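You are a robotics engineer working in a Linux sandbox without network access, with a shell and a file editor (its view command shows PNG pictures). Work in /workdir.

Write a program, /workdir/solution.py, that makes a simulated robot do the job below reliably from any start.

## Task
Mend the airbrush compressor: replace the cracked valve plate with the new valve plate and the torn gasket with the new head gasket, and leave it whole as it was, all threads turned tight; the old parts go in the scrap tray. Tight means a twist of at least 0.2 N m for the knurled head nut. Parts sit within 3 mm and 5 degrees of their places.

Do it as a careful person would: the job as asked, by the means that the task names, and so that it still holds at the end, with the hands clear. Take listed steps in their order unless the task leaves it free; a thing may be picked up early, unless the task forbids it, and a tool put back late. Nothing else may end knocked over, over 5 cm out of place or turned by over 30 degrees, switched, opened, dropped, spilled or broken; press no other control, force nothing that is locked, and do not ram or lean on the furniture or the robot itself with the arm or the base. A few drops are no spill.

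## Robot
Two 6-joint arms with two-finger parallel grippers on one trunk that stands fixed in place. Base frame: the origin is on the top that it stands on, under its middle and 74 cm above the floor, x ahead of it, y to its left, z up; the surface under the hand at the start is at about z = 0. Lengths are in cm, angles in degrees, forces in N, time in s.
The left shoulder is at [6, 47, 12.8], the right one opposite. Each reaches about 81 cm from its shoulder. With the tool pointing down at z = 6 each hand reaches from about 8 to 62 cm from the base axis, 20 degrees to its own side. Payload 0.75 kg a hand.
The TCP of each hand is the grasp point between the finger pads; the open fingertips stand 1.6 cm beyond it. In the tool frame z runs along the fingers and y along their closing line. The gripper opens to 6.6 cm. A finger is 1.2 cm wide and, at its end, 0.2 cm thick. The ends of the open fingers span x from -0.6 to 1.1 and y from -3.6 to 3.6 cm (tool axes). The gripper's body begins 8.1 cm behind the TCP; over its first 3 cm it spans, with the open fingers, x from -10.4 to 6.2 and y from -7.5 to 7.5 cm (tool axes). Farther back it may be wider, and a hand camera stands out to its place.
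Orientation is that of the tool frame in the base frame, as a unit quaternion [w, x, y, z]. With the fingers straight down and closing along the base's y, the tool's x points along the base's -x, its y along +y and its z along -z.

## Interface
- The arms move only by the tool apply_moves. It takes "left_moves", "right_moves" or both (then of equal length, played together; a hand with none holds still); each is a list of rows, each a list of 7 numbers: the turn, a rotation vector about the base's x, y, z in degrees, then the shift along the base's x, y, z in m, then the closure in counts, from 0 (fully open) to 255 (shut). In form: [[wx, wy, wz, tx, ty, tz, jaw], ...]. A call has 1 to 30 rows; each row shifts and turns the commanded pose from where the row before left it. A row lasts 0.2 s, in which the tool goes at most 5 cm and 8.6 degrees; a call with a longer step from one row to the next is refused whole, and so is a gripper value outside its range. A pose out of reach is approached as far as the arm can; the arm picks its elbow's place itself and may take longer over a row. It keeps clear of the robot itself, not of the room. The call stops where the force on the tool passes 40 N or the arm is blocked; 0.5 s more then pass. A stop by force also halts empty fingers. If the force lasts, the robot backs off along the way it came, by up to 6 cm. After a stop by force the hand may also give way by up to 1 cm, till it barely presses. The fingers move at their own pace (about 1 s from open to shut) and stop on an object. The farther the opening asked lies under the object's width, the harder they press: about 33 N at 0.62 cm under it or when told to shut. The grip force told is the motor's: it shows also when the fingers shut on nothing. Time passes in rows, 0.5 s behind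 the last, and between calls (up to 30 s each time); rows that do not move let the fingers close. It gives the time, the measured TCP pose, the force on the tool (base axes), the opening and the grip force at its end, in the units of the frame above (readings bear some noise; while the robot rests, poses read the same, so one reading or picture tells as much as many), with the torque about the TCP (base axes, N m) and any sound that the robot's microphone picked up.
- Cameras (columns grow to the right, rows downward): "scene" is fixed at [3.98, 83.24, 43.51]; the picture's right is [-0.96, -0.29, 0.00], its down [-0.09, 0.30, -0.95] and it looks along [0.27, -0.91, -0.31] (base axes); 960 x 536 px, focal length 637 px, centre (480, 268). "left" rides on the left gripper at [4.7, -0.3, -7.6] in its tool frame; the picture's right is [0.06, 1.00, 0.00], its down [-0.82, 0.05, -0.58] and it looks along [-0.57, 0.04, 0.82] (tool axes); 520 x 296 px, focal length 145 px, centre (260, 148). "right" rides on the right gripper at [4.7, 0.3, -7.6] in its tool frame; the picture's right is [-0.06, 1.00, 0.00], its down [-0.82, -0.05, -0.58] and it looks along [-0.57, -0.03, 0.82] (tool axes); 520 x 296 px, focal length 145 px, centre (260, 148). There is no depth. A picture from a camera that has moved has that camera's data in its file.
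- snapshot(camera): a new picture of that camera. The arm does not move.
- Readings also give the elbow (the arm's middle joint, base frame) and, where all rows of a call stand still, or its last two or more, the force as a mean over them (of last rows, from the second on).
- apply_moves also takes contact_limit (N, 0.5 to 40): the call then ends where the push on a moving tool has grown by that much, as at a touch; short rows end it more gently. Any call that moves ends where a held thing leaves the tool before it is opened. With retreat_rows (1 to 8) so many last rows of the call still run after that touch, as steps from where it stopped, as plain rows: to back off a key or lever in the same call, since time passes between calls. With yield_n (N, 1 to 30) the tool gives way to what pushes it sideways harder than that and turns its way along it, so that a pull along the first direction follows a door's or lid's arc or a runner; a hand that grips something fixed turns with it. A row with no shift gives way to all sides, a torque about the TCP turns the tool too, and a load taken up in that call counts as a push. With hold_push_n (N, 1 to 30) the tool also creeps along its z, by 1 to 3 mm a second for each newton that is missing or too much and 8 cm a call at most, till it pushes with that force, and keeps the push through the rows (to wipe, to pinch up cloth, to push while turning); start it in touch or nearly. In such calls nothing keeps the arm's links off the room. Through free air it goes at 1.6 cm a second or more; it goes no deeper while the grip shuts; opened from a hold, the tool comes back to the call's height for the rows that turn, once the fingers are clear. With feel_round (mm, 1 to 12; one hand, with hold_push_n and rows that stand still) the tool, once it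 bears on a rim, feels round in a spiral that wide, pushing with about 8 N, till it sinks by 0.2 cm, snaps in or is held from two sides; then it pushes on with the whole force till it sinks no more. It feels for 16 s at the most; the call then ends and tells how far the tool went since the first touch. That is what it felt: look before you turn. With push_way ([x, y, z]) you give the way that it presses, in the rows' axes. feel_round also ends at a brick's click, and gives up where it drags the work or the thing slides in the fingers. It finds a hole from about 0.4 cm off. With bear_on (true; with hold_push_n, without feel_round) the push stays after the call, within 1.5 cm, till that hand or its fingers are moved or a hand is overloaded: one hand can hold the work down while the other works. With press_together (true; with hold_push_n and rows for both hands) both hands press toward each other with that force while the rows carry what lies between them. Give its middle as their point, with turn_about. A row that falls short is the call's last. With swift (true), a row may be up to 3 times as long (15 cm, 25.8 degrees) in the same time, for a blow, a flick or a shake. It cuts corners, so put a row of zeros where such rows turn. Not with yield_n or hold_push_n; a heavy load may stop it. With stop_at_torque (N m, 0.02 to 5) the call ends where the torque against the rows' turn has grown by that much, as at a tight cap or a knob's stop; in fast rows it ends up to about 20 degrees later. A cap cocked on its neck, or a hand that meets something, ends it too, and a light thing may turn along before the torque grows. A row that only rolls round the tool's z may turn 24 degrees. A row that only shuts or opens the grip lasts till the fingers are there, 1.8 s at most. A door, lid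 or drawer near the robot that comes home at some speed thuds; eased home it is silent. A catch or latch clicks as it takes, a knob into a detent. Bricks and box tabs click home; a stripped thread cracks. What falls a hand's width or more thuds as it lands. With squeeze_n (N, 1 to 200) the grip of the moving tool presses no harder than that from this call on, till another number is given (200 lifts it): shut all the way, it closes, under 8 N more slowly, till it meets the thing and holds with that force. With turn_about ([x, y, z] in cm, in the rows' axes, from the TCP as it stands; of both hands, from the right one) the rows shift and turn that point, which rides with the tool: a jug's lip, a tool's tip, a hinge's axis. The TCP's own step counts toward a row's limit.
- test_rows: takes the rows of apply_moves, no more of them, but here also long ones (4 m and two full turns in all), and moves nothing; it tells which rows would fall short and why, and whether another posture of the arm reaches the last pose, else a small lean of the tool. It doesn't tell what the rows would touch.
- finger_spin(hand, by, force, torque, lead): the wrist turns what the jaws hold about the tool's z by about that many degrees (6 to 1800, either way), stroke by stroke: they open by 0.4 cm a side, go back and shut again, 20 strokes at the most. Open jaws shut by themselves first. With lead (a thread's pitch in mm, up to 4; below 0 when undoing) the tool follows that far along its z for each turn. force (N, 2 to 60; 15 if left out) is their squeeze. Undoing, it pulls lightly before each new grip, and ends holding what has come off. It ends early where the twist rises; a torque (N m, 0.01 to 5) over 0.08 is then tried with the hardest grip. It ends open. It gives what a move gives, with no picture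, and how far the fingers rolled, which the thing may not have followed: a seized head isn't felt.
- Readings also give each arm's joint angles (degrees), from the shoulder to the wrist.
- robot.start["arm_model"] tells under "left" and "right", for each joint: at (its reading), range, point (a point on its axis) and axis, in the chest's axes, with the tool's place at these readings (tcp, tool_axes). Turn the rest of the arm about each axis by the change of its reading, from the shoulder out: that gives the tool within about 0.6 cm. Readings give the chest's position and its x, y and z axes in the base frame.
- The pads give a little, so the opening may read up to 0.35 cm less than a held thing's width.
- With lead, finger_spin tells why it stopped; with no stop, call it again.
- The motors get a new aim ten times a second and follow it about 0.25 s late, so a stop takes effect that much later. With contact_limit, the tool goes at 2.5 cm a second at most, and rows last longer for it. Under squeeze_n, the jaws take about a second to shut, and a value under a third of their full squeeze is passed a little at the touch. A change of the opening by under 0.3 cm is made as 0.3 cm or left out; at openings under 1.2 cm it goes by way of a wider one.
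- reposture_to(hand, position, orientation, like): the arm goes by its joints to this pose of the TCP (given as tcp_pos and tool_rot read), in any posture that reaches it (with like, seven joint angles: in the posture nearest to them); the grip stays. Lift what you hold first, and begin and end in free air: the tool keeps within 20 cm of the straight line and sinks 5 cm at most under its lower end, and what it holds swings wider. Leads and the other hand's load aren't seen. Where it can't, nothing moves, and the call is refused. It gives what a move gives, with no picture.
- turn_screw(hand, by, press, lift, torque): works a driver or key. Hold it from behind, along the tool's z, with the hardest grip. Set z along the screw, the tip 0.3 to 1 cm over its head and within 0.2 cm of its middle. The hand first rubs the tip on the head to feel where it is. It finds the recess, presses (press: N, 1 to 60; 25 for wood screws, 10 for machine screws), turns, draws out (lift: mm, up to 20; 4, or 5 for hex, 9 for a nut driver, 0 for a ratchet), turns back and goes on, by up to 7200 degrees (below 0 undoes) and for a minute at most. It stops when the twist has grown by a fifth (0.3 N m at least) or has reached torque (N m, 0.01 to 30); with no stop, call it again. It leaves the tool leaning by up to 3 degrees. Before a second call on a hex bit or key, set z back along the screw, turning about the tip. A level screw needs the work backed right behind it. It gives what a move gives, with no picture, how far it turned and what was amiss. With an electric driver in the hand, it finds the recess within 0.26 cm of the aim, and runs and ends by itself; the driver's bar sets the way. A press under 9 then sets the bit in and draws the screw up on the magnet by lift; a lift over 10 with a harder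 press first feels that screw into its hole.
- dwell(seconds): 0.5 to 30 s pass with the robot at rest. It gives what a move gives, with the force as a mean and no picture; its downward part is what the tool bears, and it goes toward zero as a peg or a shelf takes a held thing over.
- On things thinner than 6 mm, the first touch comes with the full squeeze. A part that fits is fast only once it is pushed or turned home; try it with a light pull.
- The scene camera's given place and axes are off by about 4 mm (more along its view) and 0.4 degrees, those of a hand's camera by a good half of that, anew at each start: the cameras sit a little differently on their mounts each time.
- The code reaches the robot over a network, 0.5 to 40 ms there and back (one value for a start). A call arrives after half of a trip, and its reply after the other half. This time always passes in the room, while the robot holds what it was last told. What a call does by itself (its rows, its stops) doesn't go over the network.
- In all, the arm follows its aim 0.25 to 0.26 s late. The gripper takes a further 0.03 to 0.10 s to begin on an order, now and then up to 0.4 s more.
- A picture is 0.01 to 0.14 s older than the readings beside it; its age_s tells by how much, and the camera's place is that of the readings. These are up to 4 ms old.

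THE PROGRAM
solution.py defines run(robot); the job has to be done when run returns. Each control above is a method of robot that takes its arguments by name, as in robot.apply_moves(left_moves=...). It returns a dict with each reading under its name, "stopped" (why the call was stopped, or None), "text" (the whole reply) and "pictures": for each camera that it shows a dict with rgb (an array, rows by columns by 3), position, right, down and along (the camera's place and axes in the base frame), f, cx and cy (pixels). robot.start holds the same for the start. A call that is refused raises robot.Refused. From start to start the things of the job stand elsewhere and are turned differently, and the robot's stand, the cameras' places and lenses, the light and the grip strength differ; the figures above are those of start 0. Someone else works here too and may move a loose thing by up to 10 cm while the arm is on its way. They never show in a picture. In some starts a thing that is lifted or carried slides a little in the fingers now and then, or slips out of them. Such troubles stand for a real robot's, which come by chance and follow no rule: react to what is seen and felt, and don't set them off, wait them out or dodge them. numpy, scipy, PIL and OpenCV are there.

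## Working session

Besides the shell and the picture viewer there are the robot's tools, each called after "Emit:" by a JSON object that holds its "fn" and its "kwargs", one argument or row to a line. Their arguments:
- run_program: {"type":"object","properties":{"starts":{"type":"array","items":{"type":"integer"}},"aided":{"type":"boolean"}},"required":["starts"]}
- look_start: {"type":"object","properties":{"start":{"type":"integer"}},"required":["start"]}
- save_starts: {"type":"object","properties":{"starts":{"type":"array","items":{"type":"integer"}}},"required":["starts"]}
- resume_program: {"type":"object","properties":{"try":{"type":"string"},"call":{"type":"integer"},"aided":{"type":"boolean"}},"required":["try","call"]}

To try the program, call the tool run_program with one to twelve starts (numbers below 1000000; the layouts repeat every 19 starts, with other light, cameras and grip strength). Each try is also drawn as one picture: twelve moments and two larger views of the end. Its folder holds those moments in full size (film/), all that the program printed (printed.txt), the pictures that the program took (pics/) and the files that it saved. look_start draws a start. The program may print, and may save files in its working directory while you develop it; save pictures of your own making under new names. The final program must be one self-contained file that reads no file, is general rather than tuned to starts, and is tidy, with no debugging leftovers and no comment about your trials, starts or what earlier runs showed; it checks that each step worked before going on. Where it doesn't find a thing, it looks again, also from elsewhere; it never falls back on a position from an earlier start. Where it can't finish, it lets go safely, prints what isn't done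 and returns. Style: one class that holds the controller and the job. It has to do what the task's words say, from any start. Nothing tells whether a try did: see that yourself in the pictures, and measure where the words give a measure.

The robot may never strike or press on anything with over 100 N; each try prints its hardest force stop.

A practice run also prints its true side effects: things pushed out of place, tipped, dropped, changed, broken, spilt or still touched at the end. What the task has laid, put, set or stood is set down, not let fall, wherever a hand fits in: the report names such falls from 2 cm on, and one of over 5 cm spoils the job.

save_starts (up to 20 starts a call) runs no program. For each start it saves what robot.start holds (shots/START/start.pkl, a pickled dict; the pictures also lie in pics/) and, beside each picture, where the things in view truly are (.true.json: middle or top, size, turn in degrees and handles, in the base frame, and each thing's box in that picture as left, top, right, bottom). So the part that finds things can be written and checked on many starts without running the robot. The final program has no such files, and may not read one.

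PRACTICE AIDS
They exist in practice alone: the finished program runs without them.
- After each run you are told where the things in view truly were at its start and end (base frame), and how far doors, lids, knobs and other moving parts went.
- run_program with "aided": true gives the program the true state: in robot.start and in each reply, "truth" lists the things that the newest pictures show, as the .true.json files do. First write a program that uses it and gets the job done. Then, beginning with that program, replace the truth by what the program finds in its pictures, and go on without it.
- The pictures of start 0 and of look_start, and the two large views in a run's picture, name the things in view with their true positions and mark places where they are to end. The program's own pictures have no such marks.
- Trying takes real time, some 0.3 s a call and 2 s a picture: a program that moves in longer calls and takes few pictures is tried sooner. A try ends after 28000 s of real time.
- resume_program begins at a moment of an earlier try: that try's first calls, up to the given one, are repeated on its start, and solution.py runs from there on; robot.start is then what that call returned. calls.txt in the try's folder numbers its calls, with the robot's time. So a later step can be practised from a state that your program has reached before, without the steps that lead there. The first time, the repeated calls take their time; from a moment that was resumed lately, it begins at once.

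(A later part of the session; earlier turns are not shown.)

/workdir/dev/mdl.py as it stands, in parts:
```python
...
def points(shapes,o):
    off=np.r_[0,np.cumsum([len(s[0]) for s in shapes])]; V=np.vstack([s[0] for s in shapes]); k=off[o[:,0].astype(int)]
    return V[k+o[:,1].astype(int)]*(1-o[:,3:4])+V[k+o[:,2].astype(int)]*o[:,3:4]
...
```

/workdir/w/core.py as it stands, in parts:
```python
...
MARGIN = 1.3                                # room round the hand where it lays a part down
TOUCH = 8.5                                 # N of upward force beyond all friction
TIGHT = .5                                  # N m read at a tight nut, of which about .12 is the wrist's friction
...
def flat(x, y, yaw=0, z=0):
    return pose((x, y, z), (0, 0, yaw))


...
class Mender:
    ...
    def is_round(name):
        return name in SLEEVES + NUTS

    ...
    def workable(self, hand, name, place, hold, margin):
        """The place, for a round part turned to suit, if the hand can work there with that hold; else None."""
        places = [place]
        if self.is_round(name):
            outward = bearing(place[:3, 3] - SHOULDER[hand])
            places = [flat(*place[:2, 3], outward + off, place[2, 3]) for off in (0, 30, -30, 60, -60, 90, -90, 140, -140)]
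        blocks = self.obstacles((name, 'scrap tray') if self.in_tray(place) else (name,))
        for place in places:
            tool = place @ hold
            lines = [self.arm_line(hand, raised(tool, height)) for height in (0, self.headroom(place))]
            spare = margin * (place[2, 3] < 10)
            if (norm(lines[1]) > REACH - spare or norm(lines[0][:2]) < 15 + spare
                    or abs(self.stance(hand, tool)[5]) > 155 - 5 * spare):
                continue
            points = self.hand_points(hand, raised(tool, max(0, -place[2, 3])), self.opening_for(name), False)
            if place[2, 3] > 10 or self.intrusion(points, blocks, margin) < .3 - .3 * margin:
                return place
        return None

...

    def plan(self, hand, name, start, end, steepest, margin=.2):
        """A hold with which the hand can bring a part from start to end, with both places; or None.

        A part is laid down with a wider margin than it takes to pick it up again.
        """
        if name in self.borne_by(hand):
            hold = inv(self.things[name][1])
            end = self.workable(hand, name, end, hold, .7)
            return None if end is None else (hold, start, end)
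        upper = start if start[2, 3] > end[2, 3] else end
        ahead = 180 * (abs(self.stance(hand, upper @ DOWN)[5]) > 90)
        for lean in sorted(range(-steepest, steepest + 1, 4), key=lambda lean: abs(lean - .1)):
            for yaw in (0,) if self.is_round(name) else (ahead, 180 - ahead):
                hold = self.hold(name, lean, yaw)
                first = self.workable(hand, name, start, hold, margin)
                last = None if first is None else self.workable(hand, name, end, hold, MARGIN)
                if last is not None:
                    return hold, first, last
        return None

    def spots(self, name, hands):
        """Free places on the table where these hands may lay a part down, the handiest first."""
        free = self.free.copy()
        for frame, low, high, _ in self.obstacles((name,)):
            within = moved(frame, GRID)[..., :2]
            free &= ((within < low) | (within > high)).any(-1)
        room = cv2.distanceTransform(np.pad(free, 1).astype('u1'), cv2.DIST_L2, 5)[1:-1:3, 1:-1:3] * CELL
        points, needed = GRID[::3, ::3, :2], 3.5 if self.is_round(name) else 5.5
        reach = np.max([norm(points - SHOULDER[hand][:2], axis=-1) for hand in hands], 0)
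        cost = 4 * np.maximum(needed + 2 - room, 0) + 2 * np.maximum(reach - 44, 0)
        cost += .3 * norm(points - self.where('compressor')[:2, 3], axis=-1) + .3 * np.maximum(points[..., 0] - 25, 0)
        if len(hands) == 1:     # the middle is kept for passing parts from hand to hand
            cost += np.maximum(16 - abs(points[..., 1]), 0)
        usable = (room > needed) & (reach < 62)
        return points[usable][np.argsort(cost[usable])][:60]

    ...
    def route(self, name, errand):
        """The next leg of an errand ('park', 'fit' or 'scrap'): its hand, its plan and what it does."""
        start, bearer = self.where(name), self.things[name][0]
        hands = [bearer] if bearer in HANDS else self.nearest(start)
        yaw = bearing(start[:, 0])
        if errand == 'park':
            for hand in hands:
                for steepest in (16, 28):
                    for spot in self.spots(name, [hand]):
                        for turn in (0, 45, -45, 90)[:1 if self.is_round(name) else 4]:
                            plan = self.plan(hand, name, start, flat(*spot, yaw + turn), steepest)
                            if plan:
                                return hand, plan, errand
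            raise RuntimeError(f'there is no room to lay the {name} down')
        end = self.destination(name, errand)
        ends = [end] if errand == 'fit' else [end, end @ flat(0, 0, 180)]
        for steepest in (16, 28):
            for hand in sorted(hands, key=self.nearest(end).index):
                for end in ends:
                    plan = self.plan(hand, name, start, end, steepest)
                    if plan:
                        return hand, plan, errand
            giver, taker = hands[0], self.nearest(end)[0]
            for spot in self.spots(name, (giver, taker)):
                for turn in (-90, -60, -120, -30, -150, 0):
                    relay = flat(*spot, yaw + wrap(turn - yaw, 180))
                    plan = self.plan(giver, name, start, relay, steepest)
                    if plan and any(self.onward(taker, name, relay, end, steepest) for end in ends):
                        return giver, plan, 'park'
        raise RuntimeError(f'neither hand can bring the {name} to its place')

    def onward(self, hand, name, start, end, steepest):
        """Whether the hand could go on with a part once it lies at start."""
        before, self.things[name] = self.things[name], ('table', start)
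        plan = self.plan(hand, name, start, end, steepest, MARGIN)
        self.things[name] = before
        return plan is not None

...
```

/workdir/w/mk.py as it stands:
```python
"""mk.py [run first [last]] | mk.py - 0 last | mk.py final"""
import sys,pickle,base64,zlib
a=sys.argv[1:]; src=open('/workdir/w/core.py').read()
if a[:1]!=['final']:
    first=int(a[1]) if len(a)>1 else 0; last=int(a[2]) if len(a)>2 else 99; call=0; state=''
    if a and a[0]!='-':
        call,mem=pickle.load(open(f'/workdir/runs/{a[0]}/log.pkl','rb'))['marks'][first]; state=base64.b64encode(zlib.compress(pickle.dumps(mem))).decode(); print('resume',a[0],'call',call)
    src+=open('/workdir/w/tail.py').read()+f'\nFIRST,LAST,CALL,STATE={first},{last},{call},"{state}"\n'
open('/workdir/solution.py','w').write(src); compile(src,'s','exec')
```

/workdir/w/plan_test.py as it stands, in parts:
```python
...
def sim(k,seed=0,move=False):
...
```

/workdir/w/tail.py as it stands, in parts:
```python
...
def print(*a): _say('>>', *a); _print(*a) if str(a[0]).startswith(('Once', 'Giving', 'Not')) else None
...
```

```bash
cd /workdir/w; python3 - <<'EOF'
s=open('core.py').read()
def rep(a,b,n=1):
    global s
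    assert s.count(a)==n,(s.count(a),a)
    s=s.replace(a,b)
rep("spare = margin * (place[2, 3] < 10)","spare = max(margin, 0) * (place[2, 3] < 10)")
rep("steepest, margin=.2):","steepest, margin):")
rep("""                for steepest in (16, 28):
                    for spot in self.spots(name, [hand]):
                        for turn in (0, 45, -45, 90)[:1 if self.is_round(name) else 4]:
                            plan = self.plan(hand, name, start, flat(*spot, yaw + turn), steepest)
""","""                for limits in LIMITS:
                    for spot in self.spots(name, [hand]):
                        for turn in (0, 45, -45, 90)[:1 if self.is_round(name) else 4]:
                            plan = self.plan(hand, name, start, flat(*spot, yaw + turn), *limits)
""")
rep("""        for steepest in (16, 28):
            for hand in sorted(""","""        for limits in LIMITS:
            for hand in sorted(""")
rep("plan = self.plan(hand, name, start, end, steepest)\n                    if plan:","plan = self.plan(hand, name, start, end, *limits)\n                    if plan:")
rep("""                    plan = self.plan(giver, name, start, relay, steepest)
                    if plan and any(self.onward(taker, name, relay, end, steepest) for end in ends):
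""","""                    plan = self.plan(giver, name, start, relay, *limits)
                    if plan and any(self.onward(taker, name, relay, end, limits[0]) for end in ends):
""")
rep("TOUCH = 8.5 ","LIMITS = (16, .2), (28, .2), (40, -1.5)     # steepest lean and least room for picking up, the gentlest first\nTOUCH = 8.5 ")
rep("cost += np.maximum(16 - abs(points[..., 1]), 0)","cost += 2 * np.maximum(16 - abs(points[..., 1]), 0)")
open('core.py','w').write(s)
EOF
python3 - <<'EOF'
from plan_test import *
for k in range(19):
    m=sim(k); print(k,' '.join(o for o in m.o if '(' in o or 'FAIL' in o),end='')
    for seed in range(1,9):
        t=time.time(); m=sim(k,seed,seed>2)
        if 'FAIL' in m.o[-1] or len(m.o)>19: print('\n   ',seed,len(m.o),' '.join(m.o[-3:]),time.time()-t,end='')
    print()
EOF
```

```text
0 firn:l0(20,17) secn:r12(22,-16) firs:l0(12,17) secs:r4(15,-16) heac:l0(16,26) cylh:l0(8,30)
1 firn:r12(14,-20) secn:r8(6,-16) firs:r0(18,-26) secs:r0(10,-26) heac:r4(15,-34) cylh:r8(33,-13)
2 firn:l0(18,17) secn:r12(14,-16) firs:l0(10,17) secs:r0(6,-16) heac:r0(12,-25) cylh:r12(33,-13)
3 firn:l0(12,17) secn:r4(16,-16) firs:l0(12,24) secs:r0(9,-16) heac:l4(8,32) cylh:l0(24,40)
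4 firn:r12(22,-16) secn:r0(15,-16) firs:r12(15,-24) secs:r0(8,-16) heac:r8(12,-32) cylh:r4(6,-24) valp:l0(15,0) heag:l0(15,0)
5 firn:l0(20,17) secn:r12(22,-16) firs:l0(12,17) secs:r4(15,-16) heac:l4(16,26) cylh:l4(8,30)
6 firn:l4(14,17) secn:r8(18,-16) firs:l4(6,17) secs:r8(22,-20) heac:r0(9,-16) cylh:r0(9,-30)
7 firn:l16(26,17) secn:l0(18,17) firs:l0(20,24) secs:l12(30,23) heac:l0(9,17) cylh:l0(12,29) torg:l0(14,-8) crap:l0(14,-8)
8 firn:l12(20,17) secn:r12(15,-18) firs:l0(12,17) secs:r12(30,-16) heac:l0(15,26) cylh:l16(16,38)
9 firn:l12(18,23) secn:l12(12,18) firs:l12(34,17) secs:l0(9,24) heac:l0(16,32) cylh:l4(6,32) torg:l12(15,-4) crap:l12(15,-4)
10 firn:l12(18,17) secn:l12(18,24) firs:l0(10,17) secs:l0(10,24) heac:l0(16,34) cylh:l0(6,30) torg:l8(15,0) crap:l8(15,0)
11 firn:l12(14,17) secn:r4(20,-16) firs:l12(30,16) secs:r4(12,-16) heac:l0(15,26) cylh:l4(20,38)
12 firn:l0(20,17) secn:r12(16,-19) firs:l0(12,17) secs:r12(32,-16) heac:r8(8,-16) cylh:r0(15,-28)
13 firn:r12(22,-16) secn:r0(20,-22) firs:r12(15,-16) secs:r0(12,-22) heac:r8(16,-31) cylh:r8(8,-16) valp:l0(15,0) heag:l0(15,0)
14 firn:r8(16,-16) secn:r12(22,-22) firs:r8(9,-16) secs:r0(14,-22) heac:r0(16,-31) cylh:r0(8,-26)
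15 firn:l12(14,17) secn:l12(33,18) firs:l8(18,24) secs:l0(10,24) heac:l4(14,34) cylh:l0(6,18) torg:l8(15,0) crap:l8(15,0)
16 firn:l0(18,16) secn:r12(14,-16) firs:l0(10,17) secs:r0(32,-16) heac:l0(10,26) cylh:l16(14,36)
17 firn:l12(24,17) secn:l0(16,17) firs:l0(18,24) secs:l0(9,17) heac:l0(9,26) cylh:l8(15,36)
18 firn:l12(20,17) secn:l0(12,17) firs:l8(20,24) secs:l0(12,24) heac:l0(16,34) cylh:l12(8,35) torg:l0(14,8) crap:l0(14,8)
```

```bash
cd /workdir/w; python3 mk.py
```

```text
(no output)
```

Emit:
{"fn": "run_program", "kwargs": {
  "starts": [0,9,4,15,7,1,18,14],
  "aided": true
}}

```text
start 0: the program ran to its end; ended at 2140 s after 1489 calls; force stops 0; side effects: none; picture: runs/020_start0/film.png
truly, at the start (base frame, cm): airbrush compressor middle [27.9, 3.1, 9.5], turned -106.0 degrees; valve plate middle [28.7, 27.9, 2.0], turned -94.0 degrees; head gasket middle [38.3, 27.3, 1.9], turned -94.0 degrees; cylinder head middle [29.3, 2.7, 14.2], turned -106.0 degrees; head cover middle [29.3, 2.7, 15.9], turned -106.0 degrees; spacer sleeve middle [30.2, 5.6, 16.9], turned -106.0 degrees; spacer sleeve middle [28.5, -0.3, 16.9], turned -106.0 degrees; knurled head nut middle [30.2, 5.6, 18.1], turned -106.0 degrees; knurled head nut middle [28.5, -0.3, 18.1], turned -106.0 degrees; cracked valve plate middle [29.3, 2.7, 12.2], turned -106.0 degrees; torn gasket middle [29.3, 2.7, 12.8], turned -106.0 degrees; scrap tray inside top [35.2, -29.5, 0.4], turned -111.0 degrees; spares board middle [33.5, 27.6, 0.8], turned -94.0 degrees; scrap tray middle [35.2, -29.5, 1.3], turned -111.0 degrees; compressor leaflet middle [62.6, 0.0, 13.3], turned -90.0 degrees
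truly, at the end (base frame, cm): airbrush compressor middle [27.9, 3.1, 9.5], turned -106.0 degrees; valve plate middle [29.4, 2.8, 12.2], turned -106.0 degrees; head gasket middle [29.4, 2.8, 12.8], turned -106.0 degrees; cylinder head middle [29.4, 2.8, 14.2], turned -106.0 degrees; head cover middle [29.4, 2.8, 15.9], turned -107.0 degrees; spacer sleeve middle [30.3, 5.6, 16.9], turned -144.0 degrees; spacer sleeve middle [28.5, -0.3, 16.9], turned -93.0 degrees; knurled head nut middle [30.2, 5.7, 18.1], turned -150.0 degrees; knurled head nut middle [28.5, -0.3, 18.1], turned -44.0 degrees; cracked valve plate middle [33.2, -30.7, 1.3], turned -20.0 degrees; torn gasket middle [33.1, -30.1, 0.7], turned -21.0 degrees; scrap tray inside top [35.1, -29.9, 0.4], turned -111.0 degrees; polishing cloth middle [33.8, -52.4, 1.7], its own corners [[34.6, -53.3, 0.1], [39.1, -43.9, 0.1], [36.4, -45.2, 3.4], [26.4, -65.6, 0.1]], 26% lying open; scrap tray middle [35.1, -29.9, 1.3], turned -111.0 degrees; spares board middle [33.2, 27.8, 0.8], turned -94.0 degrees
Once more: the scrap tray has moved.
Once more: the scrap tray has moved.
Once more: the scrap tray has moved.
Once more: the scrap tray has moved.
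Once more: the scrap tray has moved.
Once more: the scrap tray has moved.
Once more: the scrap tray has moved.
Once more: the scrap tray has moved.
Once more: the scrap tray has moved.
Once more: the scrap tray has moved.
Once more: the scrap tray has moved.
Once more: the scrap tray has moved.
Once more: the scrap tray has moved.
Once more: the scrap tray has moved.
Once more: the scrap tray has moved.
Once more: the scrap tray has moved.
Once more: the first nut had to be looked for.
END 1489 2139.6 last step 16

start 9: the program ran to its end; ended at 1468 s after 1248 calls; force stops 0; side effects: none; picture: runs/020_start9/film.png
truly, at the start (base frame, cm): airbrush compressor middle [26.3, 4.9, 9.5], turned -63.0 degrees; valve plate middle [29.1, 30.1, 2.0], turned -91.0 degrees; head gasket middle [38.7, 29.9, 1.9], turned -91.0 degrees; cylinder head middle [27.7, 5.6, 14.2], turned -63.0 degrees; head cover middle [27.7, 5.6, 15.9], turned -63.0 degrees; spacer sleeve middle [26.3, 8.4, 16.9], turned -63.0 degrees; spacer sleeve middle [29.1, 2.9, 16.9], turned -63.0 degrees; knurled head nut middle [26.3, 8.4, 18.1], turned -63.0 degrees; knurled head nut middle [29.1, 2.9, 18.1], turned -63.0 degrees; cracked valve plate middle [27.7, 5.6, 12.2], turned -63.0 degrees; torn gasket middle [27.7, 5.6, 12.8], turned -63.0 degrees; scrap tray inside top [33.8, -24.6, 0.4], turned -79.0 degrees; polishing cloth middle [33.8, -47.4, 1.7], its own corners [[34.6, -48.3, 0.1], [39.1, -38.9, 0.1], [36.4, -40.2, 3.4], [26.4, -60.6, 0.1]], 26% lying open; spares board middle [33.9, 30.0, 0.8], turned -91.0 degrees; scrap tray middle [33.8, -24.6, 1.3], turned -79.0 degrees; folded t-shirt middle [14.1, -75.3, 3.1], turned -89.0 degrees
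truly, at the end (base frame, cm): airbrush compressor middle [26.3, 1.9, 9.5], turned -67.0 degrees; valve plate middle [27.7, 2.6, 12.2], turned -66.0 degrees; head gasket middle [27.8, 2.6, 12.8], turned -67.0 degrees; cylinder head middle [27.7, 2.5, 14.2], turned -66.0 degrees; head cover middle [27.8, 2.5, 15.9], turned -67.0 degrees; spacer sleeve middle [26.6, 5.3, 16.9], turned -134.0 degrees; spacer sleeve middle [28.9, -0.5, 16.9], turned -133.0 degrees; knurled head nut middle [26.5, 5.3, 18.1], turned -52.0 degrees; knurled head nut middle [28.9, -0.4, 18.1], turned -131.0 degrees; cracked valve plate middle [30.4, -26.0, 0.8], turned 100.0 degrees; torn gasket middle [36.7, -24.6, 0.7], turned 101.0 degrees; scrap tray inside top [33.8, -24.6, 0.4], turned -79.0 degrees; polishing cloth middle [33.8, -47.4, 1.7], its own corners [[34.6, -48.3, 0.1], [39.1, -38.9, 0.1], [36.4, -40.2, 3.4], [26.4, -60.6, 0.1]], 26% lying open; spares board middle [33.6, 30.2, 0.8], turned -91.0 degrees; scrap tray middle [33.8, -24.6, 1.3], turned -79.0 degrees; folded t-shirt middle [14.1, -75.3, 3.1], turned -89.0 degrees
Once more: the cracked plate has moved.
Once more: the fingers did not shut on the first nut.
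Once more: the compressor has moved.
Once more: the fingers did not shut on the first nut.
END 1248 1467.9 last step 16

start 4: the program ran to its end; ended at 643 s after 493 calls; force stops 0; side effects: none; picture: runs/020_start4/film.png
truly, at the start (base frame, cm): airbrush compressor middle [37.6, -6.1, 9.5], turned -96.0 degrees; valve plate middle [28.2, 21.4, 2.0], turned -103.0 degrees; head gasket middle [37.5, 19.3, 1.9], turned -103.0 degrees; cylinder head middle [39.1, -6.3, 14.2], turned -96.0 degrees; head cover middle [39.1, -6.3, 15.9], turned -96.0 degrees; spacer sleeve middle [39.4, -3.2, 16.9], turned -96.0 degrees; spacer sleeve middle [38.7, -9.4, 16.9], turned -96.0 degrees; knurled head nut middle [39.4, -3.2, 18.1], turned -96.0 degrees; knurled head nut middle [38.7, -9.4, 18.1], turned -96.0 degrees; cracked valve plate middle [39.1, -6.3, 12.2], turned -96.0 degrees; torn gasket middle [39.1, -6.3, 12.8], turned -96.0 degrees; scrap tray inside top [29.7, -32.2, 0.4], turned -94.0 degrees; scrap tray middle [29.7, -32.2, 1.3], turned -94.0 degrees; spares board middle [32.9, 20.4, 0.8], turned -103.0 degrees
truly, at the end (base frame, cm): airbrush compressor middle [37.3, -6.1, 9.5], turned -95.0 degrees; valve plate middle [28.2, 21.4, 2.0], turned -103.0 degrees; head gasket middle [37.5, 19.3, 1.9], turned -103.0 degrees; cylinder head middle [22.6, -6.8, 1.1], turned -140.0 degrees; head cover middle [7.5, -29.7, 0.6], turned -50.0 degrees; spacer sleeve middle [13.3, -24.0, 0.6], turned -75.0 degrees; spacer sleeve middle [7.5, -16.5, 0.6], turned -39.0 degrees; knurled head nut middle [22.2, -16.5, 0.7], turned -50.0 degrees; knurled head nut middle [14.8, -16.6, 0.7], turned -43.0 degrees; cracked valve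 plate middle [38.7, -6.2, 12.2], turned -95.0 degrees; torn gasket middle [10.5, -10.1, 0.3], turned -93.0 degrees; scrap tray inside top [29.7, -32.2, 0.4], turned -94.0 degrees; polishing cloth middle [33.8, -57.4, 1.7], its own corners [[34.7, -58.3, 0.1], [39.2, -48.8, 0.1], [36.4, -50.2, 3.4], [26.4, -70.6, 0.1]], 26% lying open; scrap tray middle [29.7, -32.2, 1.3], turned -94.0 degrees; spares board middle [32.9, 20.4, 0.8], turned -103.0 degrees
Once more: the head cover has slipped out of the fingers.
Once more: the scrap tray has moved.
Once more: the scrap tray has moved.
Once more: the scrap tray has moved.
Once more: the scrap tray has moved.
Once more: the scrap tray has moved.
Once more: the scrap tray has moved.
Once more: the scrap tray has moved.
Once more: the scrap tray has moved.
Once more: the scrap tray has moved.
Once more: the scrap tray has moved.
Not done: scrap the torn gasket, scrap the cracked plate, fit the valve plate, fit the head gasket, fit the cylinder head, fit the head cover, fit the first sleeve, fit the second sleeve, screw the first nut tight, screw the second nut tight.
END 493 642.5 last step 7

start 15: the program ran to its end; ended at 1360 s after 1198 calls; force stops 0; side effects: none; picture: runs/020_start15/film.png
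truly, at the start (base frame, cm): airbrush compressor middle [30.3, 6.1, 9.5], turned -34.0 degrees; valve plate middle [27.2, 31.2, 2.0], turned -76.0 degrees; head gasket middle [36.5, 33.5, 1.9], turned -76.0 degrees; cylinder head middle [31.1, 7.4, 14.2], turned -34.0 degrees; head cover middle [31.1, 7.4, 15.9], turned -34.0 degrees; spacer sleeve middle [28.5, 9.1, 16.9], turned -34.0 degrees; spacer sleeve middle [33.7, 5.6, 16.9], turned -34.0 degrees; knurled head nut middle [28.5, 9.1, 18.1], turned -34.0 degrees; knurled head nut middle [33.7, 5.6, 18.1], turned -34.0 degrees; cracked valve plate middle [31.1, 7.4, 12.2], turned -34.0 degrees; torn gasket middle [31.1, 7.4, 12.8], turned -34.0 degrees; scrap tray inside top [31.8, -24.3, 0.4], turned -110.0 degrees; polishing cloth middle [33.8, -47.4, 1.7], its own corners [[34.6, -48.3, 0.1], [39.1, -38.9, 0.1], [36.4, -40.2, 3.4], [26.4, -60.6, 0.1]], 26% lying open; spares board middle [31.8, 32.4, 0.8], turned -76.0 degrees; scrap tray middle [31.8, -24.3, 1.3], turned -110.0 degrees; compressor leaflet middle [60.9, 5.2, 13.3], turned -90.0 degrees
truly, at the end (base frame, cm): airbrush compressor middle [30.3, 6.2, 9.5], turned -34.0 degrees; valve plate middle [31.0, 7.5, 12.2], turned -33.0 degrees; head gasket middle [31.1, 7.4, 12.8], turned -34.0 degrees; cylinder head middle [31.1, 7.5, 14.2], turned -34.0 degrees; head cover middle [31.1, 7.5, 15.9], turned -34.0 degrees; spacer sleeve middle [28.5, 9.2, 16.9], turned -35.0 degrees; spacer sleeve middle [33.6, 5.7, 16.9], turned -33.0 degrees; knurled head nut middle [28.5, 9.1, 18.1], turned -6.0 degrees; knurled head nut middle [33.7, 5.7, 18.1], turned -16.0 degrees; cracked valve plate middle [28.8, -23.2, 0.8], turned 70.0 degrees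; torn gasket middle [35.0, -25.5, 0.7], turned 70.0 degrees; scrap tray inside top [31.5, -24.2, 0.4], turned -110.0 degrees; polishing cloth middle [33.8, -47.4, 1.7], its own corners [[34.6, -48.3, 0.1], [39.1, -38.9, 0.1], [36.4, -40.2, 3.4], [26.4, -60.6, 0.1]], 26% lying open; spares board middle [31.5, 32.5, 0.8], turned -76.0 degrees; scrap tray middle [31.5, -24.2, 1.3], turned -110.0 degrees; folded t-shirt middle [14.1, -75.3, 3.1], turned -89.0 degrees
Once more: the valve plate has slipped out of the fingers.
END 1198 1359.7 last step 16

start 7: the program ran to its end; ended at 995 s after 803 calls; force stops 0; side effects: none; picture: runs/020_start7/film.png
truly, at the start (base frame, cm): airbrush compressor middle [29.6, 7.9, 9.5], turned -133.0 degrees; valve plate middle [27.8, 36.3, 2.0], turned -91.0 degrees; head gasket middle [37.4, 36.2, 1.9], turned -91.0 degrees; cylinder head middle [30.7, 6.9, 14.2], turned -133.0 degrees; head cover middle [30.7, 6.9, 15.9], turned -133.0 degrees; spacer sleeve middle [32.8, 9.2, 16.9], turned -133.0 degrees; spacer sleeve middle [28.6, 4.6, 16.9], turned -133.0 degrees; knurled head nut middle [32.8, 9.2, 18.1], turned -133.0 degrees; knurled head nut middle [28.6, 4.6, 18.1], turned -133.0 degrees; cracked valve plate middle [30.7, 6.9, 12.2], turned -133.0 degrees; torn gasket middle [30.7, 6.9, 12.8], turned -133.0 degrees; scrap tray inside top [31.4, -17.5, 0.4], turned -85.0 degrees; polishing cloth middle [33.8, -42.4, 1.7], its own corners [[34.6, -43.3, 0.1], [39.1, -33.9, 0.1], [36.4, -35.2, 3.4], [26.4, -55.6, 0.1]], 26% lying open; spares board middle [32.6, 36.3, 0.8], turned -91.0 degrees; folded t-shirt middle [14.1, -70.3, 3.1], turned -89.0 degrees; folded t-shirt middle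 [14.9, -69.8, 1.0], turned -91.0 degrees
truly, at the end (base frame, cm): airbrush compressor middle [29.6, 7.9, 9.5], turned -133.0 degrees; valve plate middle [30.7, 7.0, 12.2], turned -133.0 degrees; head gasket middle [30.7, 7.0, 12.9], turned -133.0 degrees; cylinder head middle [11.9, 32.3, 1.1], turned -60.0 degrees; head cover middle [8.3, 20.2, 0.6], turned -133.0 degrees; spacer sleeve middle [15.8, 17.1, 0.6], turned 126.0 degrees; spacer sleeve middle [18.8, 23.2, 0.6], turned -131.0 degrees; knurled head nut middle [23.3, 17.2, 0.7], turned 137.0 degrees; knurled head nut middle [26.4, 23.1, 0.7], turned -88.0 degrees; cracked valve plate middle [35.0, -17.4, 0.8], turned -85.0 degrees; torn gasket middle [28.4, -18.0, 0.7], turned -86.0 degrees; scrap tray inside top [31.4, -17.5, 0.4], turned -85.0 degrees; polishing cloth middle [33.8, -42.4, 1.7], its own corners [[34.6, -43.3, 0.1], [39.1, -33.9, 0.1], [36.4, -35.2, 3.4], [26.4, -55.6, 0.1]], 26% lying open; spares board middle [32.3, 36.4, 0.8], turned -91.0 degrees; scrap tray middle [31.4, -17.5, 1.3], turned -85.0 degrees; folded t-shirt middle [14.1, -70.3, 3.1], turned -89.0 degrees
Once more: the compressor had to be looked for.
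Once more: the compressor had to be looked for.
Once more: the compressor had to be looked for.
Once more: the compressor had to be looked for.
Once more: the compressor had to be looked for.
Once more: the compressor had to be looked for.
Once more: the compressor had to be looked for.
Once more: the compressor had to be looked for.
Once more: the compressor had to be looked for.
Once more: the compressor had to be looked for.
Not done: fit the cylinder head, fit the head cover, fit the first sleeve, fit the second sleeve, screw the first nut tight, screw the second nut tight.
END 803 995.0 last step 11

start 1: the program ran to its end; ended at 644 s after 469 calls; force stops 0; side effects: cp old gasket was dropped, not set down; picture: runs/020_start1/film.png
truly, at the start (base frame, cm): airbrush compressor middle [22.2, -2.4, 9.5], turned -121.0 degrees; valve plate middle [28.2, 26.9, 2.0], turned -80.0 degrees; head gasket middle [37.6, 28.5, 1.9], turned -80.0 degrees; cylinder head middle [23.5, -3.1, 14.2], turned -121.0 degrees; head cover middle [23.5, -3.1, 15.9], turned -121.0 degrees; spacer sleeve middle [25.0, -0.5, 16.9], turned -121.0 degrees; spacer sleeve middle [21.9, -5.8, 16.9], turned -121.0 degrees; knurled head nut middle [25.0, -0.5, 18.1], turned -121.0 degrees; knurled head nut middle [21.9, -5.8, 18.1], turned -121.0 degrees; cracked valve plate middle [23.5, -3.1, 12.2], turned -121.0 degrees; torn gasket middle [23.5, -3.1, 12.8], turned -121.0 degrees; scrap tray inside top [33.6, -28.1, 0.4], turned -87.0 degrees; scrap tray middle [33.6, -28.1, 1.3], turned -87.0 degrees; spares board middle [32.9, 27.7, 0.8], turned -80.0 degrees; compressor leaflet middle [63.0, -2.9, 13.3], turned -90.0 degrees
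truly, at the end (base frame, cm): airbrush compressor middle [22.3, -2.5, 9.5], turned -121.0 degrees; valve plate middle [28.2, 26.9, 2.0], turned -80.0 degrees; head gasket middle [37.6, 28.5, 1.9], turned -80.0 degrees; cylinder head middle [18.4, -35.2, 1.1], turned -121.0 degrees; head cover middle [7.9, -29.2, 0.6], turned -121.0 degrees; spacer sleeve middle [28.6, -15.6, 0.6], turned 43.0 degrees; spacer sleeve middle [18.3, -27.6, 0.6], turned 160.0 degrees; knurled head nut middle [13.7, -21.6, 0.7], turned -94.0 degrees; knurled head nut middle [7.7, -17.2, 0.7], turned -131.0 degrees; cracked valve plate middle [23.5, -3.4, 12.2], turned -121.0 degrees; torn gasket middle [43.6, -28.5, 2.6], turned 156.0 degrees; scrap tray inside top [33.6, -28.0, 0.4], turned -87.0 degrees; polishing cloth middle [33.8, -52.4, 1.7], its own corners [[34.7, -53.3, 0.1], [39.2, -43.8, 0.1], [36.4, -45.2, 3.4], [26.4, -65.6, 0.1]], 26% lying open; spares board middle [32.9, 27.7, 0.8], turned -80.0 degrees; scrap tray middle [33.6, -28.0, 1.3], turned -87.0 degrees
Once more: the scrap tray has moved.
Once more: the scrap tray has moved.
Once more: the scrap tray has moved.
Once more: the scrap tray has moved.
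Once more: the scrap tray has moved.
Once more: the torn gasket has slipped out of the fingers.
Once more: the torn gasket had to be looked for.
Giving up: neither hand can bring the torn gasket to its place.
Not done: scrap the torn gasket, scrap the cracked plate, fit the valve plate, fit the head gasket, fit the cylinder head, fit the head cover, fit the first sleeve, fit the second sleeve, screw the first nut tight, screw the second nut tight.
END 469 644.3 last step 7

start 18: the program ran to its end; ended at 332 s after 192 calls; force stops 3, the hardest at 47 N; side effects: none; picture: runs/020_start18/film.png
truly, at the start (base frame, cm): airbrush compressor middle [27.0, 7.5, 9.5], turned -98.0 degrees; valve plate middle [29.4, 32.2, 2.0], turned -88.0 degrees; head gasket middle [39.0, 32.6, 1.9], turned -88.0 degrees; cylinder head middle [28.5, 7.3, 14.2], turned -98.0 degrees; head cover middle [28.5, 7.3, 15.9], turned -98.0 degrees; spacer sleeve middle [28.9, 10.3, 16.9], turned -98.0 degrees; spacer sleeve middle [28.1, 4.2, 16.9], turned -98.0 degrees; knurled head nut middle [28.9, 10.3, 18.1], turned -98.0 degrees; knurled head nut middle [28.1, 4.2, 18.1], turned -98.0 degrees; cracked valve plate middle [28.5, 7.3, 12.2], turned -98.0 degrees; torn gasket middle [28.5, 7.3, 12.8], turned -98.0 degrees; scrap tray inside top [31.3, -24.2, 0.4], turned -118.0 degrees; polishing cloth middle [33.8, -47.4, 1.7], its own corners [[34.6, -48.3, 0.1], [39.1, -38.9, 0.1], [36.4, -40.2, 3.4], [26.4, -60.6, 0.1]], 26% lying open; spares board middle [34.2, 32.4, 0.8], turned -88.0 degrees; scrap tray middle [31.3, -24.2, 1.3], turned -118.0 degrees; compressor leaflet middle [62.4, 6.1, 13.3], turned -88.0 degrees
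truly, at the end (base frame, cm): airbrush compressor middle [33.1, 2.2, 9.5], turned -130.0 degrees; valve plate middle [29.4, 32.2, 2.0], turned -88.0 degrees; head gasket middle [39.0, 32.6, 1.9], turned -88.0 degrees; cylinder head middle [34.3, 1.2, 14.2], turned -130.0 degrees; head cover middle [34.2, 1.2, 15.9], turned -130.0 degrees; spacer sleeve middle [36.3, 3.7, 16.9], turned -135.0 degrees; spacer sleeve middle [32.2, -1.2, 16.9], turned -129.0 degrees; knurled head nut middle [32.3, -1.2, 18.1], turned -73.0 degrees; cracked valve plate middle [34.3, 1.2, 12.2], turned -130.0 degrees; torn gasket middle [34.3, 1.2, 12.9], turned -130.0 degrees; scrap tray inside top [31.3, -24.2, 0.4], turned -118.0 degrees; polishing cloth middle [33.8, -47.4, 1.7], its own corners [[34.6, -48.3, 0.1], [39.1, -38.9, 0.1], [36.4, -40.2, 3.4], [26.4, -60.6, 0.1]], 26% lying open; spares board middle [34.2, 32.4, 0.8], turned -88.0 degrees; scrap tray middle [31.3, -24.2, 1.3], turned -118.0 degrees; folded t-shirt middle [14.1, -75.3, 3.1], turned -89.0 degrees; folded t-shirt middle [14.9, -74.8, 1.0], turned -91.0 degrees
Once more: the first nut has slipped out of the fingers.
Once more: the left arm did not arrive (stopped in row 1 (left hand): the force on the tool passed its limit at 41 N (the readings are from after the stop); the commanded pose is now the measured one).
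Once more: the left arm did not arrive (stopped in row 1 (left hand): the force on the tool passed its limit at 40 N (the readings are from after the stop); the commanded pose is now the measured one).
Once more: the left arm did not arrive (stopped in row 20 (left hand): the force on the tool passed its limit at 47 N (the readings are from after the stop); the commanded pose is now the measured one).
Giving up: the first nut is nowhere to be seen.
Not done: take the first nut off, take the second nut off, take the first sleeve off, take the second sleeve off, take the head cover off, take the cylinder head off, scrap the torn gasket, scrap the cracked plate, fit the valve plate, fit the head gasket, fit the cylinder head, fit the head cover, fit the first sleeve, fit the second sleeve, screw the first nut tight, screw the second nut tight.
END 192 332.3 last step 1

start 14: the program ran to its end; ended at 1319 s after 1111 calls; force stops 0; side effects: none; picture: runs/020_start14/film.png
truly, at the start (base frame, cm): airbrush compressor middle [29.5, -3.3, 9.5], turned -89.0 degrees; valve plate middle [28.9, 22.0, 2.0], turned -84.0 degrees; head gasket middle [38.5, 23.0, 1.9], turned -84.0 degrees; cylinder head middle [31.0, -3.2, 14.2], turned -89.0 degrees; head cover middle [31.0, -3.2, 15.9], turned -89.0 degrees; spacer sleeve middle [30.9, -0.1, 16.9], turned -89.0 degrees; spacer sleeve middle [31.1, -6.3, 16.9], turned -89.0 degrees; knurled head nut middle [30.9, -0.1, 18.1], turned -89.0 degrees; knurled head nut middle [31.1, -6.3, 18.1], turned -89.0 degrees; cracked valve plate middle [31.0, -3.2, 12.2], turned -89.0 degrees; torn gasket middle [31.0, -3.2, 12.8], turned -89.0 degrees; scrap tray inside top [34.3, -33.9, 0.4],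 turned -82.0 degrees; scrap tray middle [34.3, -33.9, 1.3], turned -82.0 degrees; spares board middle [33.7, 22.5, 0.8], turned -84.0 degrees
truly, at the end (base frame, cm): airbrush compressor middle [27.0, 1.6, 9.5], turned -119.0 degrees; valve plate middle [28.3, 1.0, 12.2], turned -118.0 degrees; head gasket middle [28.3, 1.0, 12.8], turned -118.0 degrees; cylinder head middle [28.2, 0.8, 14.2], turned -119.0 degrees; head cover middle [28.2, 0.9, 15.9], turned -118.0 degrees; spacer sleeve middle [29.8, 3.6, 16.9], turned -129.0 degrees; spacer sleeve middle [26.8, -1.8, 16.9], turned -132.0 degrees; knurled head nut middle [29.8, 3.6, 18.1], turned 127.0 degrees; knurled head nut middle [26.8, -1.8, 18.1], turned -97.0 degrees; cracked valve plate middle [37.1, -33.9, 0.8], turned -81.0 degrees; torn gasket middle [30.7, -34.8, 0.7], turned -81.0 degrees; scrap tray inside top [33.7, -34.0, 0.4], turned -82.0 degrees; scrap tray middle [33.7, -34.0, 1.3], turned -82.0 degrees; polishing cloth middle [33.8, -57.4, 1.7], its own corners [[34.6, -58.3, 0.1], [39.1, -48.9, 0.1], [36.4, -50.2, 3.4], [26.4, -70.6, 0.1]], 26% lying open; spares board middle [33.4, 22.6, 0.8], turned -84.0 degrees
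Once more: something is in the way of the cylinder head.
Once more: the fingers did not shut on the first nut.
Once more: the compressor has moved.
END 1111 1319.0 last step 16
```

```bash
cd /workdir/w; awk '/STEP 15/,0' ../runs/020_start15/trace.txt | grep -E "tight|stroke|REPLY|STEP|Once" | cut -c1-170; echo; awk '/STEP 15/,0' ../runs/020_start14/trace.txt | grep -vE "sight|lower" | cut -c1-170 | head -90
```

```text
STEP 15 screw the first nut tight call 967 time 1048.0
>> stroke None -164.1 [-0.12, -0.05, 0.07] 19.261778172997964
>> stroke None -164.7 [-0.08, 0.0, 0.08] 19.034486269356304
>> stroke None -164.4 [-0.1, -0.02, 0.07] 18.884788389071353
>> stroke None -164.9 [-0.09, -0.03, 0.06] 18.86400221051511
>> stroke None -164.4 [-0.12, -0.03, 0.04] 18.723112349939303
>> stroke None -164.6 [0.06, 0.08, 0.06] 18.61271670541574
REPLY 1058 stopped in row 13 (left hand): the torque grew by the amount asked; the commanded pose is now the measured one []
>> stroke stopped in row 13 (left hand): the torque grew by the amount asked; the commanded pose is now the measured one -106.2 [-0.06, 0.02, -0.12] 18.560304042351028
>> tight 119.5 0.3440476507054532 2.44
>> tight 117.3 0.3471387163229634 2.44
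>> tight 115.3 0.39745835395018975 2.45
>> tight 113.4 0.4240775883617458 2.45
>> tight 111.5 0.46119243063163107 2.45
>> tight 109.7 0.48375058609937244 2.45
>> tight 107.6 0.4760992298029717 2.46
>> tight 105.4 0.4181282046665348 2.47
>> tight 103.2 0.4484888712885545 2.47
>> tight 101.1 0.4382218065697077 2.48
>> tight 99.3 0.3355152018159183 2.48
>> tight 97.5 0.27922831910815543 2.48
>> tight 95.4 0.26952468241196986 2.47
>> tight 92.9 0.24325241426773708 2.46
>> tight 91.1 0.27120577682364777 2.45
>> tight 89.2 0.19181949380549362 2.44
>> tight 87.2 0.16169442172353998 2.42
>> tight 84.8 0.14414979421236004 2.39
>> tight 82.8 0.03979387652601606 2.37
>> tight 80.8 -0.04061325044724508 2.35
>> tight 78.9 0.10234830128060772 2.33
>> tight 77.2 0.199037997768366 2.31
>> tight 75.6 0.516658364632535 2.31
>> Done: screw the first nut tight.
STEP 16 screw the second nut tight call 1092 time 1209.2
>> stroke None -165.1 [0.09, 0.05, 0.1] 19.228499516200454
>> stroke None -164.7 [0.05, 0.15, 0.08] 19.215918130974032
>> stroke None -164.9 [0.1, 0.19, 0.1] 19.135753816420387
>> stroke None -164.6 [-0.04, 0.06, 0.1] 19.181865138234887
>> stroke None -164.4 [-0.13, -0.03, 0.08] 19.17308133740589
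>> stroke None -164.6 [-0.16, 0.06, 0.07] 19.07624761562915
REPLY 1181 stopped in row 15 (left hand): the torque grew by the amount asked; the commanded pose is now the measured one []
>> stroke stopped in row 15 (left hand): the torque grew by the amount asked; the commanded pose is now the measured one -164.2 [0.02, 0.04, -0.11] 18.987703109116175
>> tight 118.7 0.23720673185626273 2.32
>> tight 117.2 0.30210656243777145 2.31
>> tight 115.1 0.3961456817358335 2.31
>> tight 113.0 0.4040355877653801 2.31
>> tight 111.1 0.43407140701478786 2.31
>> tight 109.2 0.43727499174694634 2.32
>> tight 107.3 0.5043111299714359 2.32
>> Done: screw the second nut tight.

STEP 15 screw the first nut tight call 868 time 958.2
 route first nut fit right fit lean 4 to [30.14 -0.18 18.1 ] 63 cpu 0.0
  travel 869 right [ 16.43 -16.04   7.29   0.78  -3.92 -60.12] miss [0.16 0.18 0.47] [ 0.67 -0.21  0.27]
  shut 884 first nut 2.33 32.8
  lift 887 calls 3 True [-0.08 -0.18  1.26] F [-0.2, -0.4, -4.8]
  travel 889 right [30.08 -0.36 22.66  3.43 -1.77  0.02] miss [-0.37 -0.2   0.24] [ 0.06 -0.27 -0.13]
  lift 917 calls 3 True [-0.02  0.01  2.89] F [-6.8, -12.7, -6.8]
  travel 919 right [ 30.09  -0.23  23.15   0.     0.   150.  ] miss [ 0.07 -0.14 -0.22] [ 3.12 -1.76 -0.33]
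  shut 933 first nut 2.53 9.6
>> stroke None -164.3 [-0.13, 0.0, 0.06] 19.069288679066197
  shut 937 first nut 2.5 9.9
>> stroke None -164.9 [-0.03, 0.04, 0.12] 19.130120726480605
  shut 941 first nut 2.52 9.9
>> stroke None -164.3 [-0.05, -0.13, 0.07] 19.391582782419118
  shut 945 first nut 2.51 9.8
>> stroke None -164.4 [0.02, -0.13, 0.1] 19.050692799773316
  shut 949 first nut 2.49 10.0
>> stroke None -164.8 [-0.07, 0.0, 0.12] 18.919170464694123
  shut 953 first nut 2.51 9.7
>> stroke None -164.4 [-0.05, -0.14, 0.11] 18.84090181843844
  shut 957 first nut 2.5 10.0
>> stroke None -165.0 [-0.09, 0.07, 0.11] 18.838517542526937
  shut 961 first nut 2.52 9.9
REPLY 962 stopped in row 15 (right hand): the held thing left the tool; the commanded pose is now the measured one []
>> stroke stopped in row 15 (right hand): the held thing left the tool; the commanded pose is now the measured one -152.2 [0.02, -0.1, -0.09] 19.171558041357635
  shut 966 first nut 0.0 26.0
>> Once more: the fingers did not shut on the first nut.
STEP 15 screw the first nut tight call 967 time 1112.7
  travel 968 right [ 30.12  -0.2   23.15   0.     0.   150.  ] miss [-0.13  0.31 -0.74] [ 3.1  -1.41  0.09]
  search 969 compressor True 0.61 4 [  27.48    0.89    0.     -0.     -0.   -118.09] off [ 0.39 -0.72  0.91]
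>> Once more: the compressor has moved.
STEP 15 screw the first nut tight call 969 time 1114.8
  travel 971 right [ 30.   -44.18  28.     0.     0.     0.  ] miss [ 0.19  0.29 -0.19] [-0.35 -0.54  1.08]
  travel 973 left [ 28.94   3.62  23.15   0.     0.   150.  ] miss [-0.04  0.32  0.28] [-0.17 -0.26 -0.19]
  shut 983 first nut 2.5 10.2
REPLY 984 stopped in row 6 (left hand): the torque grew by the amount asked; the commanded pose is now the measured one []
>> stroke stopped in row 6 (left hand): the torque grew by the amount asked; the commanded pose is now the measured one 81.4 [0.01, -0.1, -0.16] 19.401481550741305
  shut 987 first nut 2.43 32.8
>> tight 119.3 0.4283972559307644 2.43
>> tight 117.6 0.4153602875866361 2.43
>> tight 115.6 0.48236356221970567 2.43
>> tight 113.7 0.48745742503745876 2.43
>> tight 111.6 0.5284235453788626 2.43
  lift 997 calls 4 True [-0.   -0.    2.89] F [-6.5, 11.1, -5.7]
  travel 999 left [30.   44.18 28.    0.    0.    0.  ] miss [-0.12 -0.25 -0.33] [0.38 0.26 0.58]
>> Done: screw the first nut tight.
STEP 16 screw the second nut tight call 1000 time 1157.2
 route second nut fit right fit lean 0 to [25.96 -1.86 18.1 ] 66 cpu 0.0
  travel 1001 right [  8.98 -16.18   7.25   0.     0.    30.  ] miss [ 0.05 -0.4  -0.04] [-0.35 -0.11 -0.19]
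  shut 1015 second nut 2.31 33.2
  lift 1019 calls 4 True [-0.06 -0.11  1.9 ] F [-0.8, -1.2, -4.8]
  travel 1021 right [26.   -1.87 22.6   0.26 -0.12  0.05] miss [-0.15 -0.13  0.24] [ 0.   -0.2   0.74]
  lift 1044 calls 3 True [-0.02 -0.03  2.73] F [-4.8, -11.4, -5.7]
  travel 1046 right [ 25.96  -1.82  23.15   0.     0.   150.  ] miss [-0.12 -0.09  0.28] [ 0.47 -0.18  0.26]
  shut 1058 second nut 2.54 9.4
>> stroke None -164.2 [-0.11, 0.06, 0.1] 19.261379388466498
  shut 1062 second nut 2.51 9.7
>> stroke None -165.2 [-0.08, 0.03, 0.11] 19.27176379903278
  shut 1066 second nut 2.51 10.2
>> stroke None -164.5 [-0.11, -0.04, 0.07] 19.191928575159913
  shut 1070 second nut 2.51 10.3
>> stroke None -164.7 [-0.09, 0.0, 0.1] 19.16049206648063
  shut 1074 second nut 2.5 9.6
>> stroke None -165.1 [-0.15, -0.01, 0.1] 19.01999837034079
  shut 1078 second nut 2.51 9.4
>> stroke None -164.3 [-0.13, -0.02, 0.13] 19.021518237784147
  shut 1082 second nut 2.5 9.4
REPLY 1083 stopped in row 15 (right hand): the torque grew by the amount asked; the commanded pose is now the measured one []
>> stroke stopped in row 15 (right hand): the torque grew by the amount asked; the commanded pose is now the measured one -142.6 [-0.06, 0.09, -0.14] 18.885182324569737
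  shut 1086 second nut 2.49 33.1
>> tight 119.6 0.34204392136787337 2.5
>> tight 117.5 0.2796197194940803 2.5
>> tight 115.6 0.2625972427080461 2.49
>> tight 113.4 0.251741121249754 2.49
>> tight 111.6 0.2689567442497892 2.48
>> tight 109.5 0.21562673096575752 2.46
>> tight 107.3 0.17865039233130153 2.44
>> tight 105.4 0.16341801621255117 2.42
>> tight 103.2 0.13966605874284826 2.4
>> tight 101.0 0.06587112813881647 2.36
>> tight 98.9 0.03621004246814889 2.34
>> tight 97.3 0.2775489390951288 2.32
>> tight 95.8 0.383539284981817 2.32
>> tight 93.7 0.41366857083433745 2.32
>> tight 91.7 0.45441803839095446 2.32
>> tight 89.8 0.46742823494332136 2.32
>> tight 88.0 0.4998402221672722 2.32
>> tight 85.9 0.5550037170704083 2.32
  lift 1108 calls 3 True [ 0.   -0.01  2.52] F [-4.8, -11.0, -5.1]
  travel 1110 right [ 30.   -44.18  28.     0.     0.     0.  ] miss [-0.07 -0.18 -0.53] [-0.54 -0.28  0.94]
```

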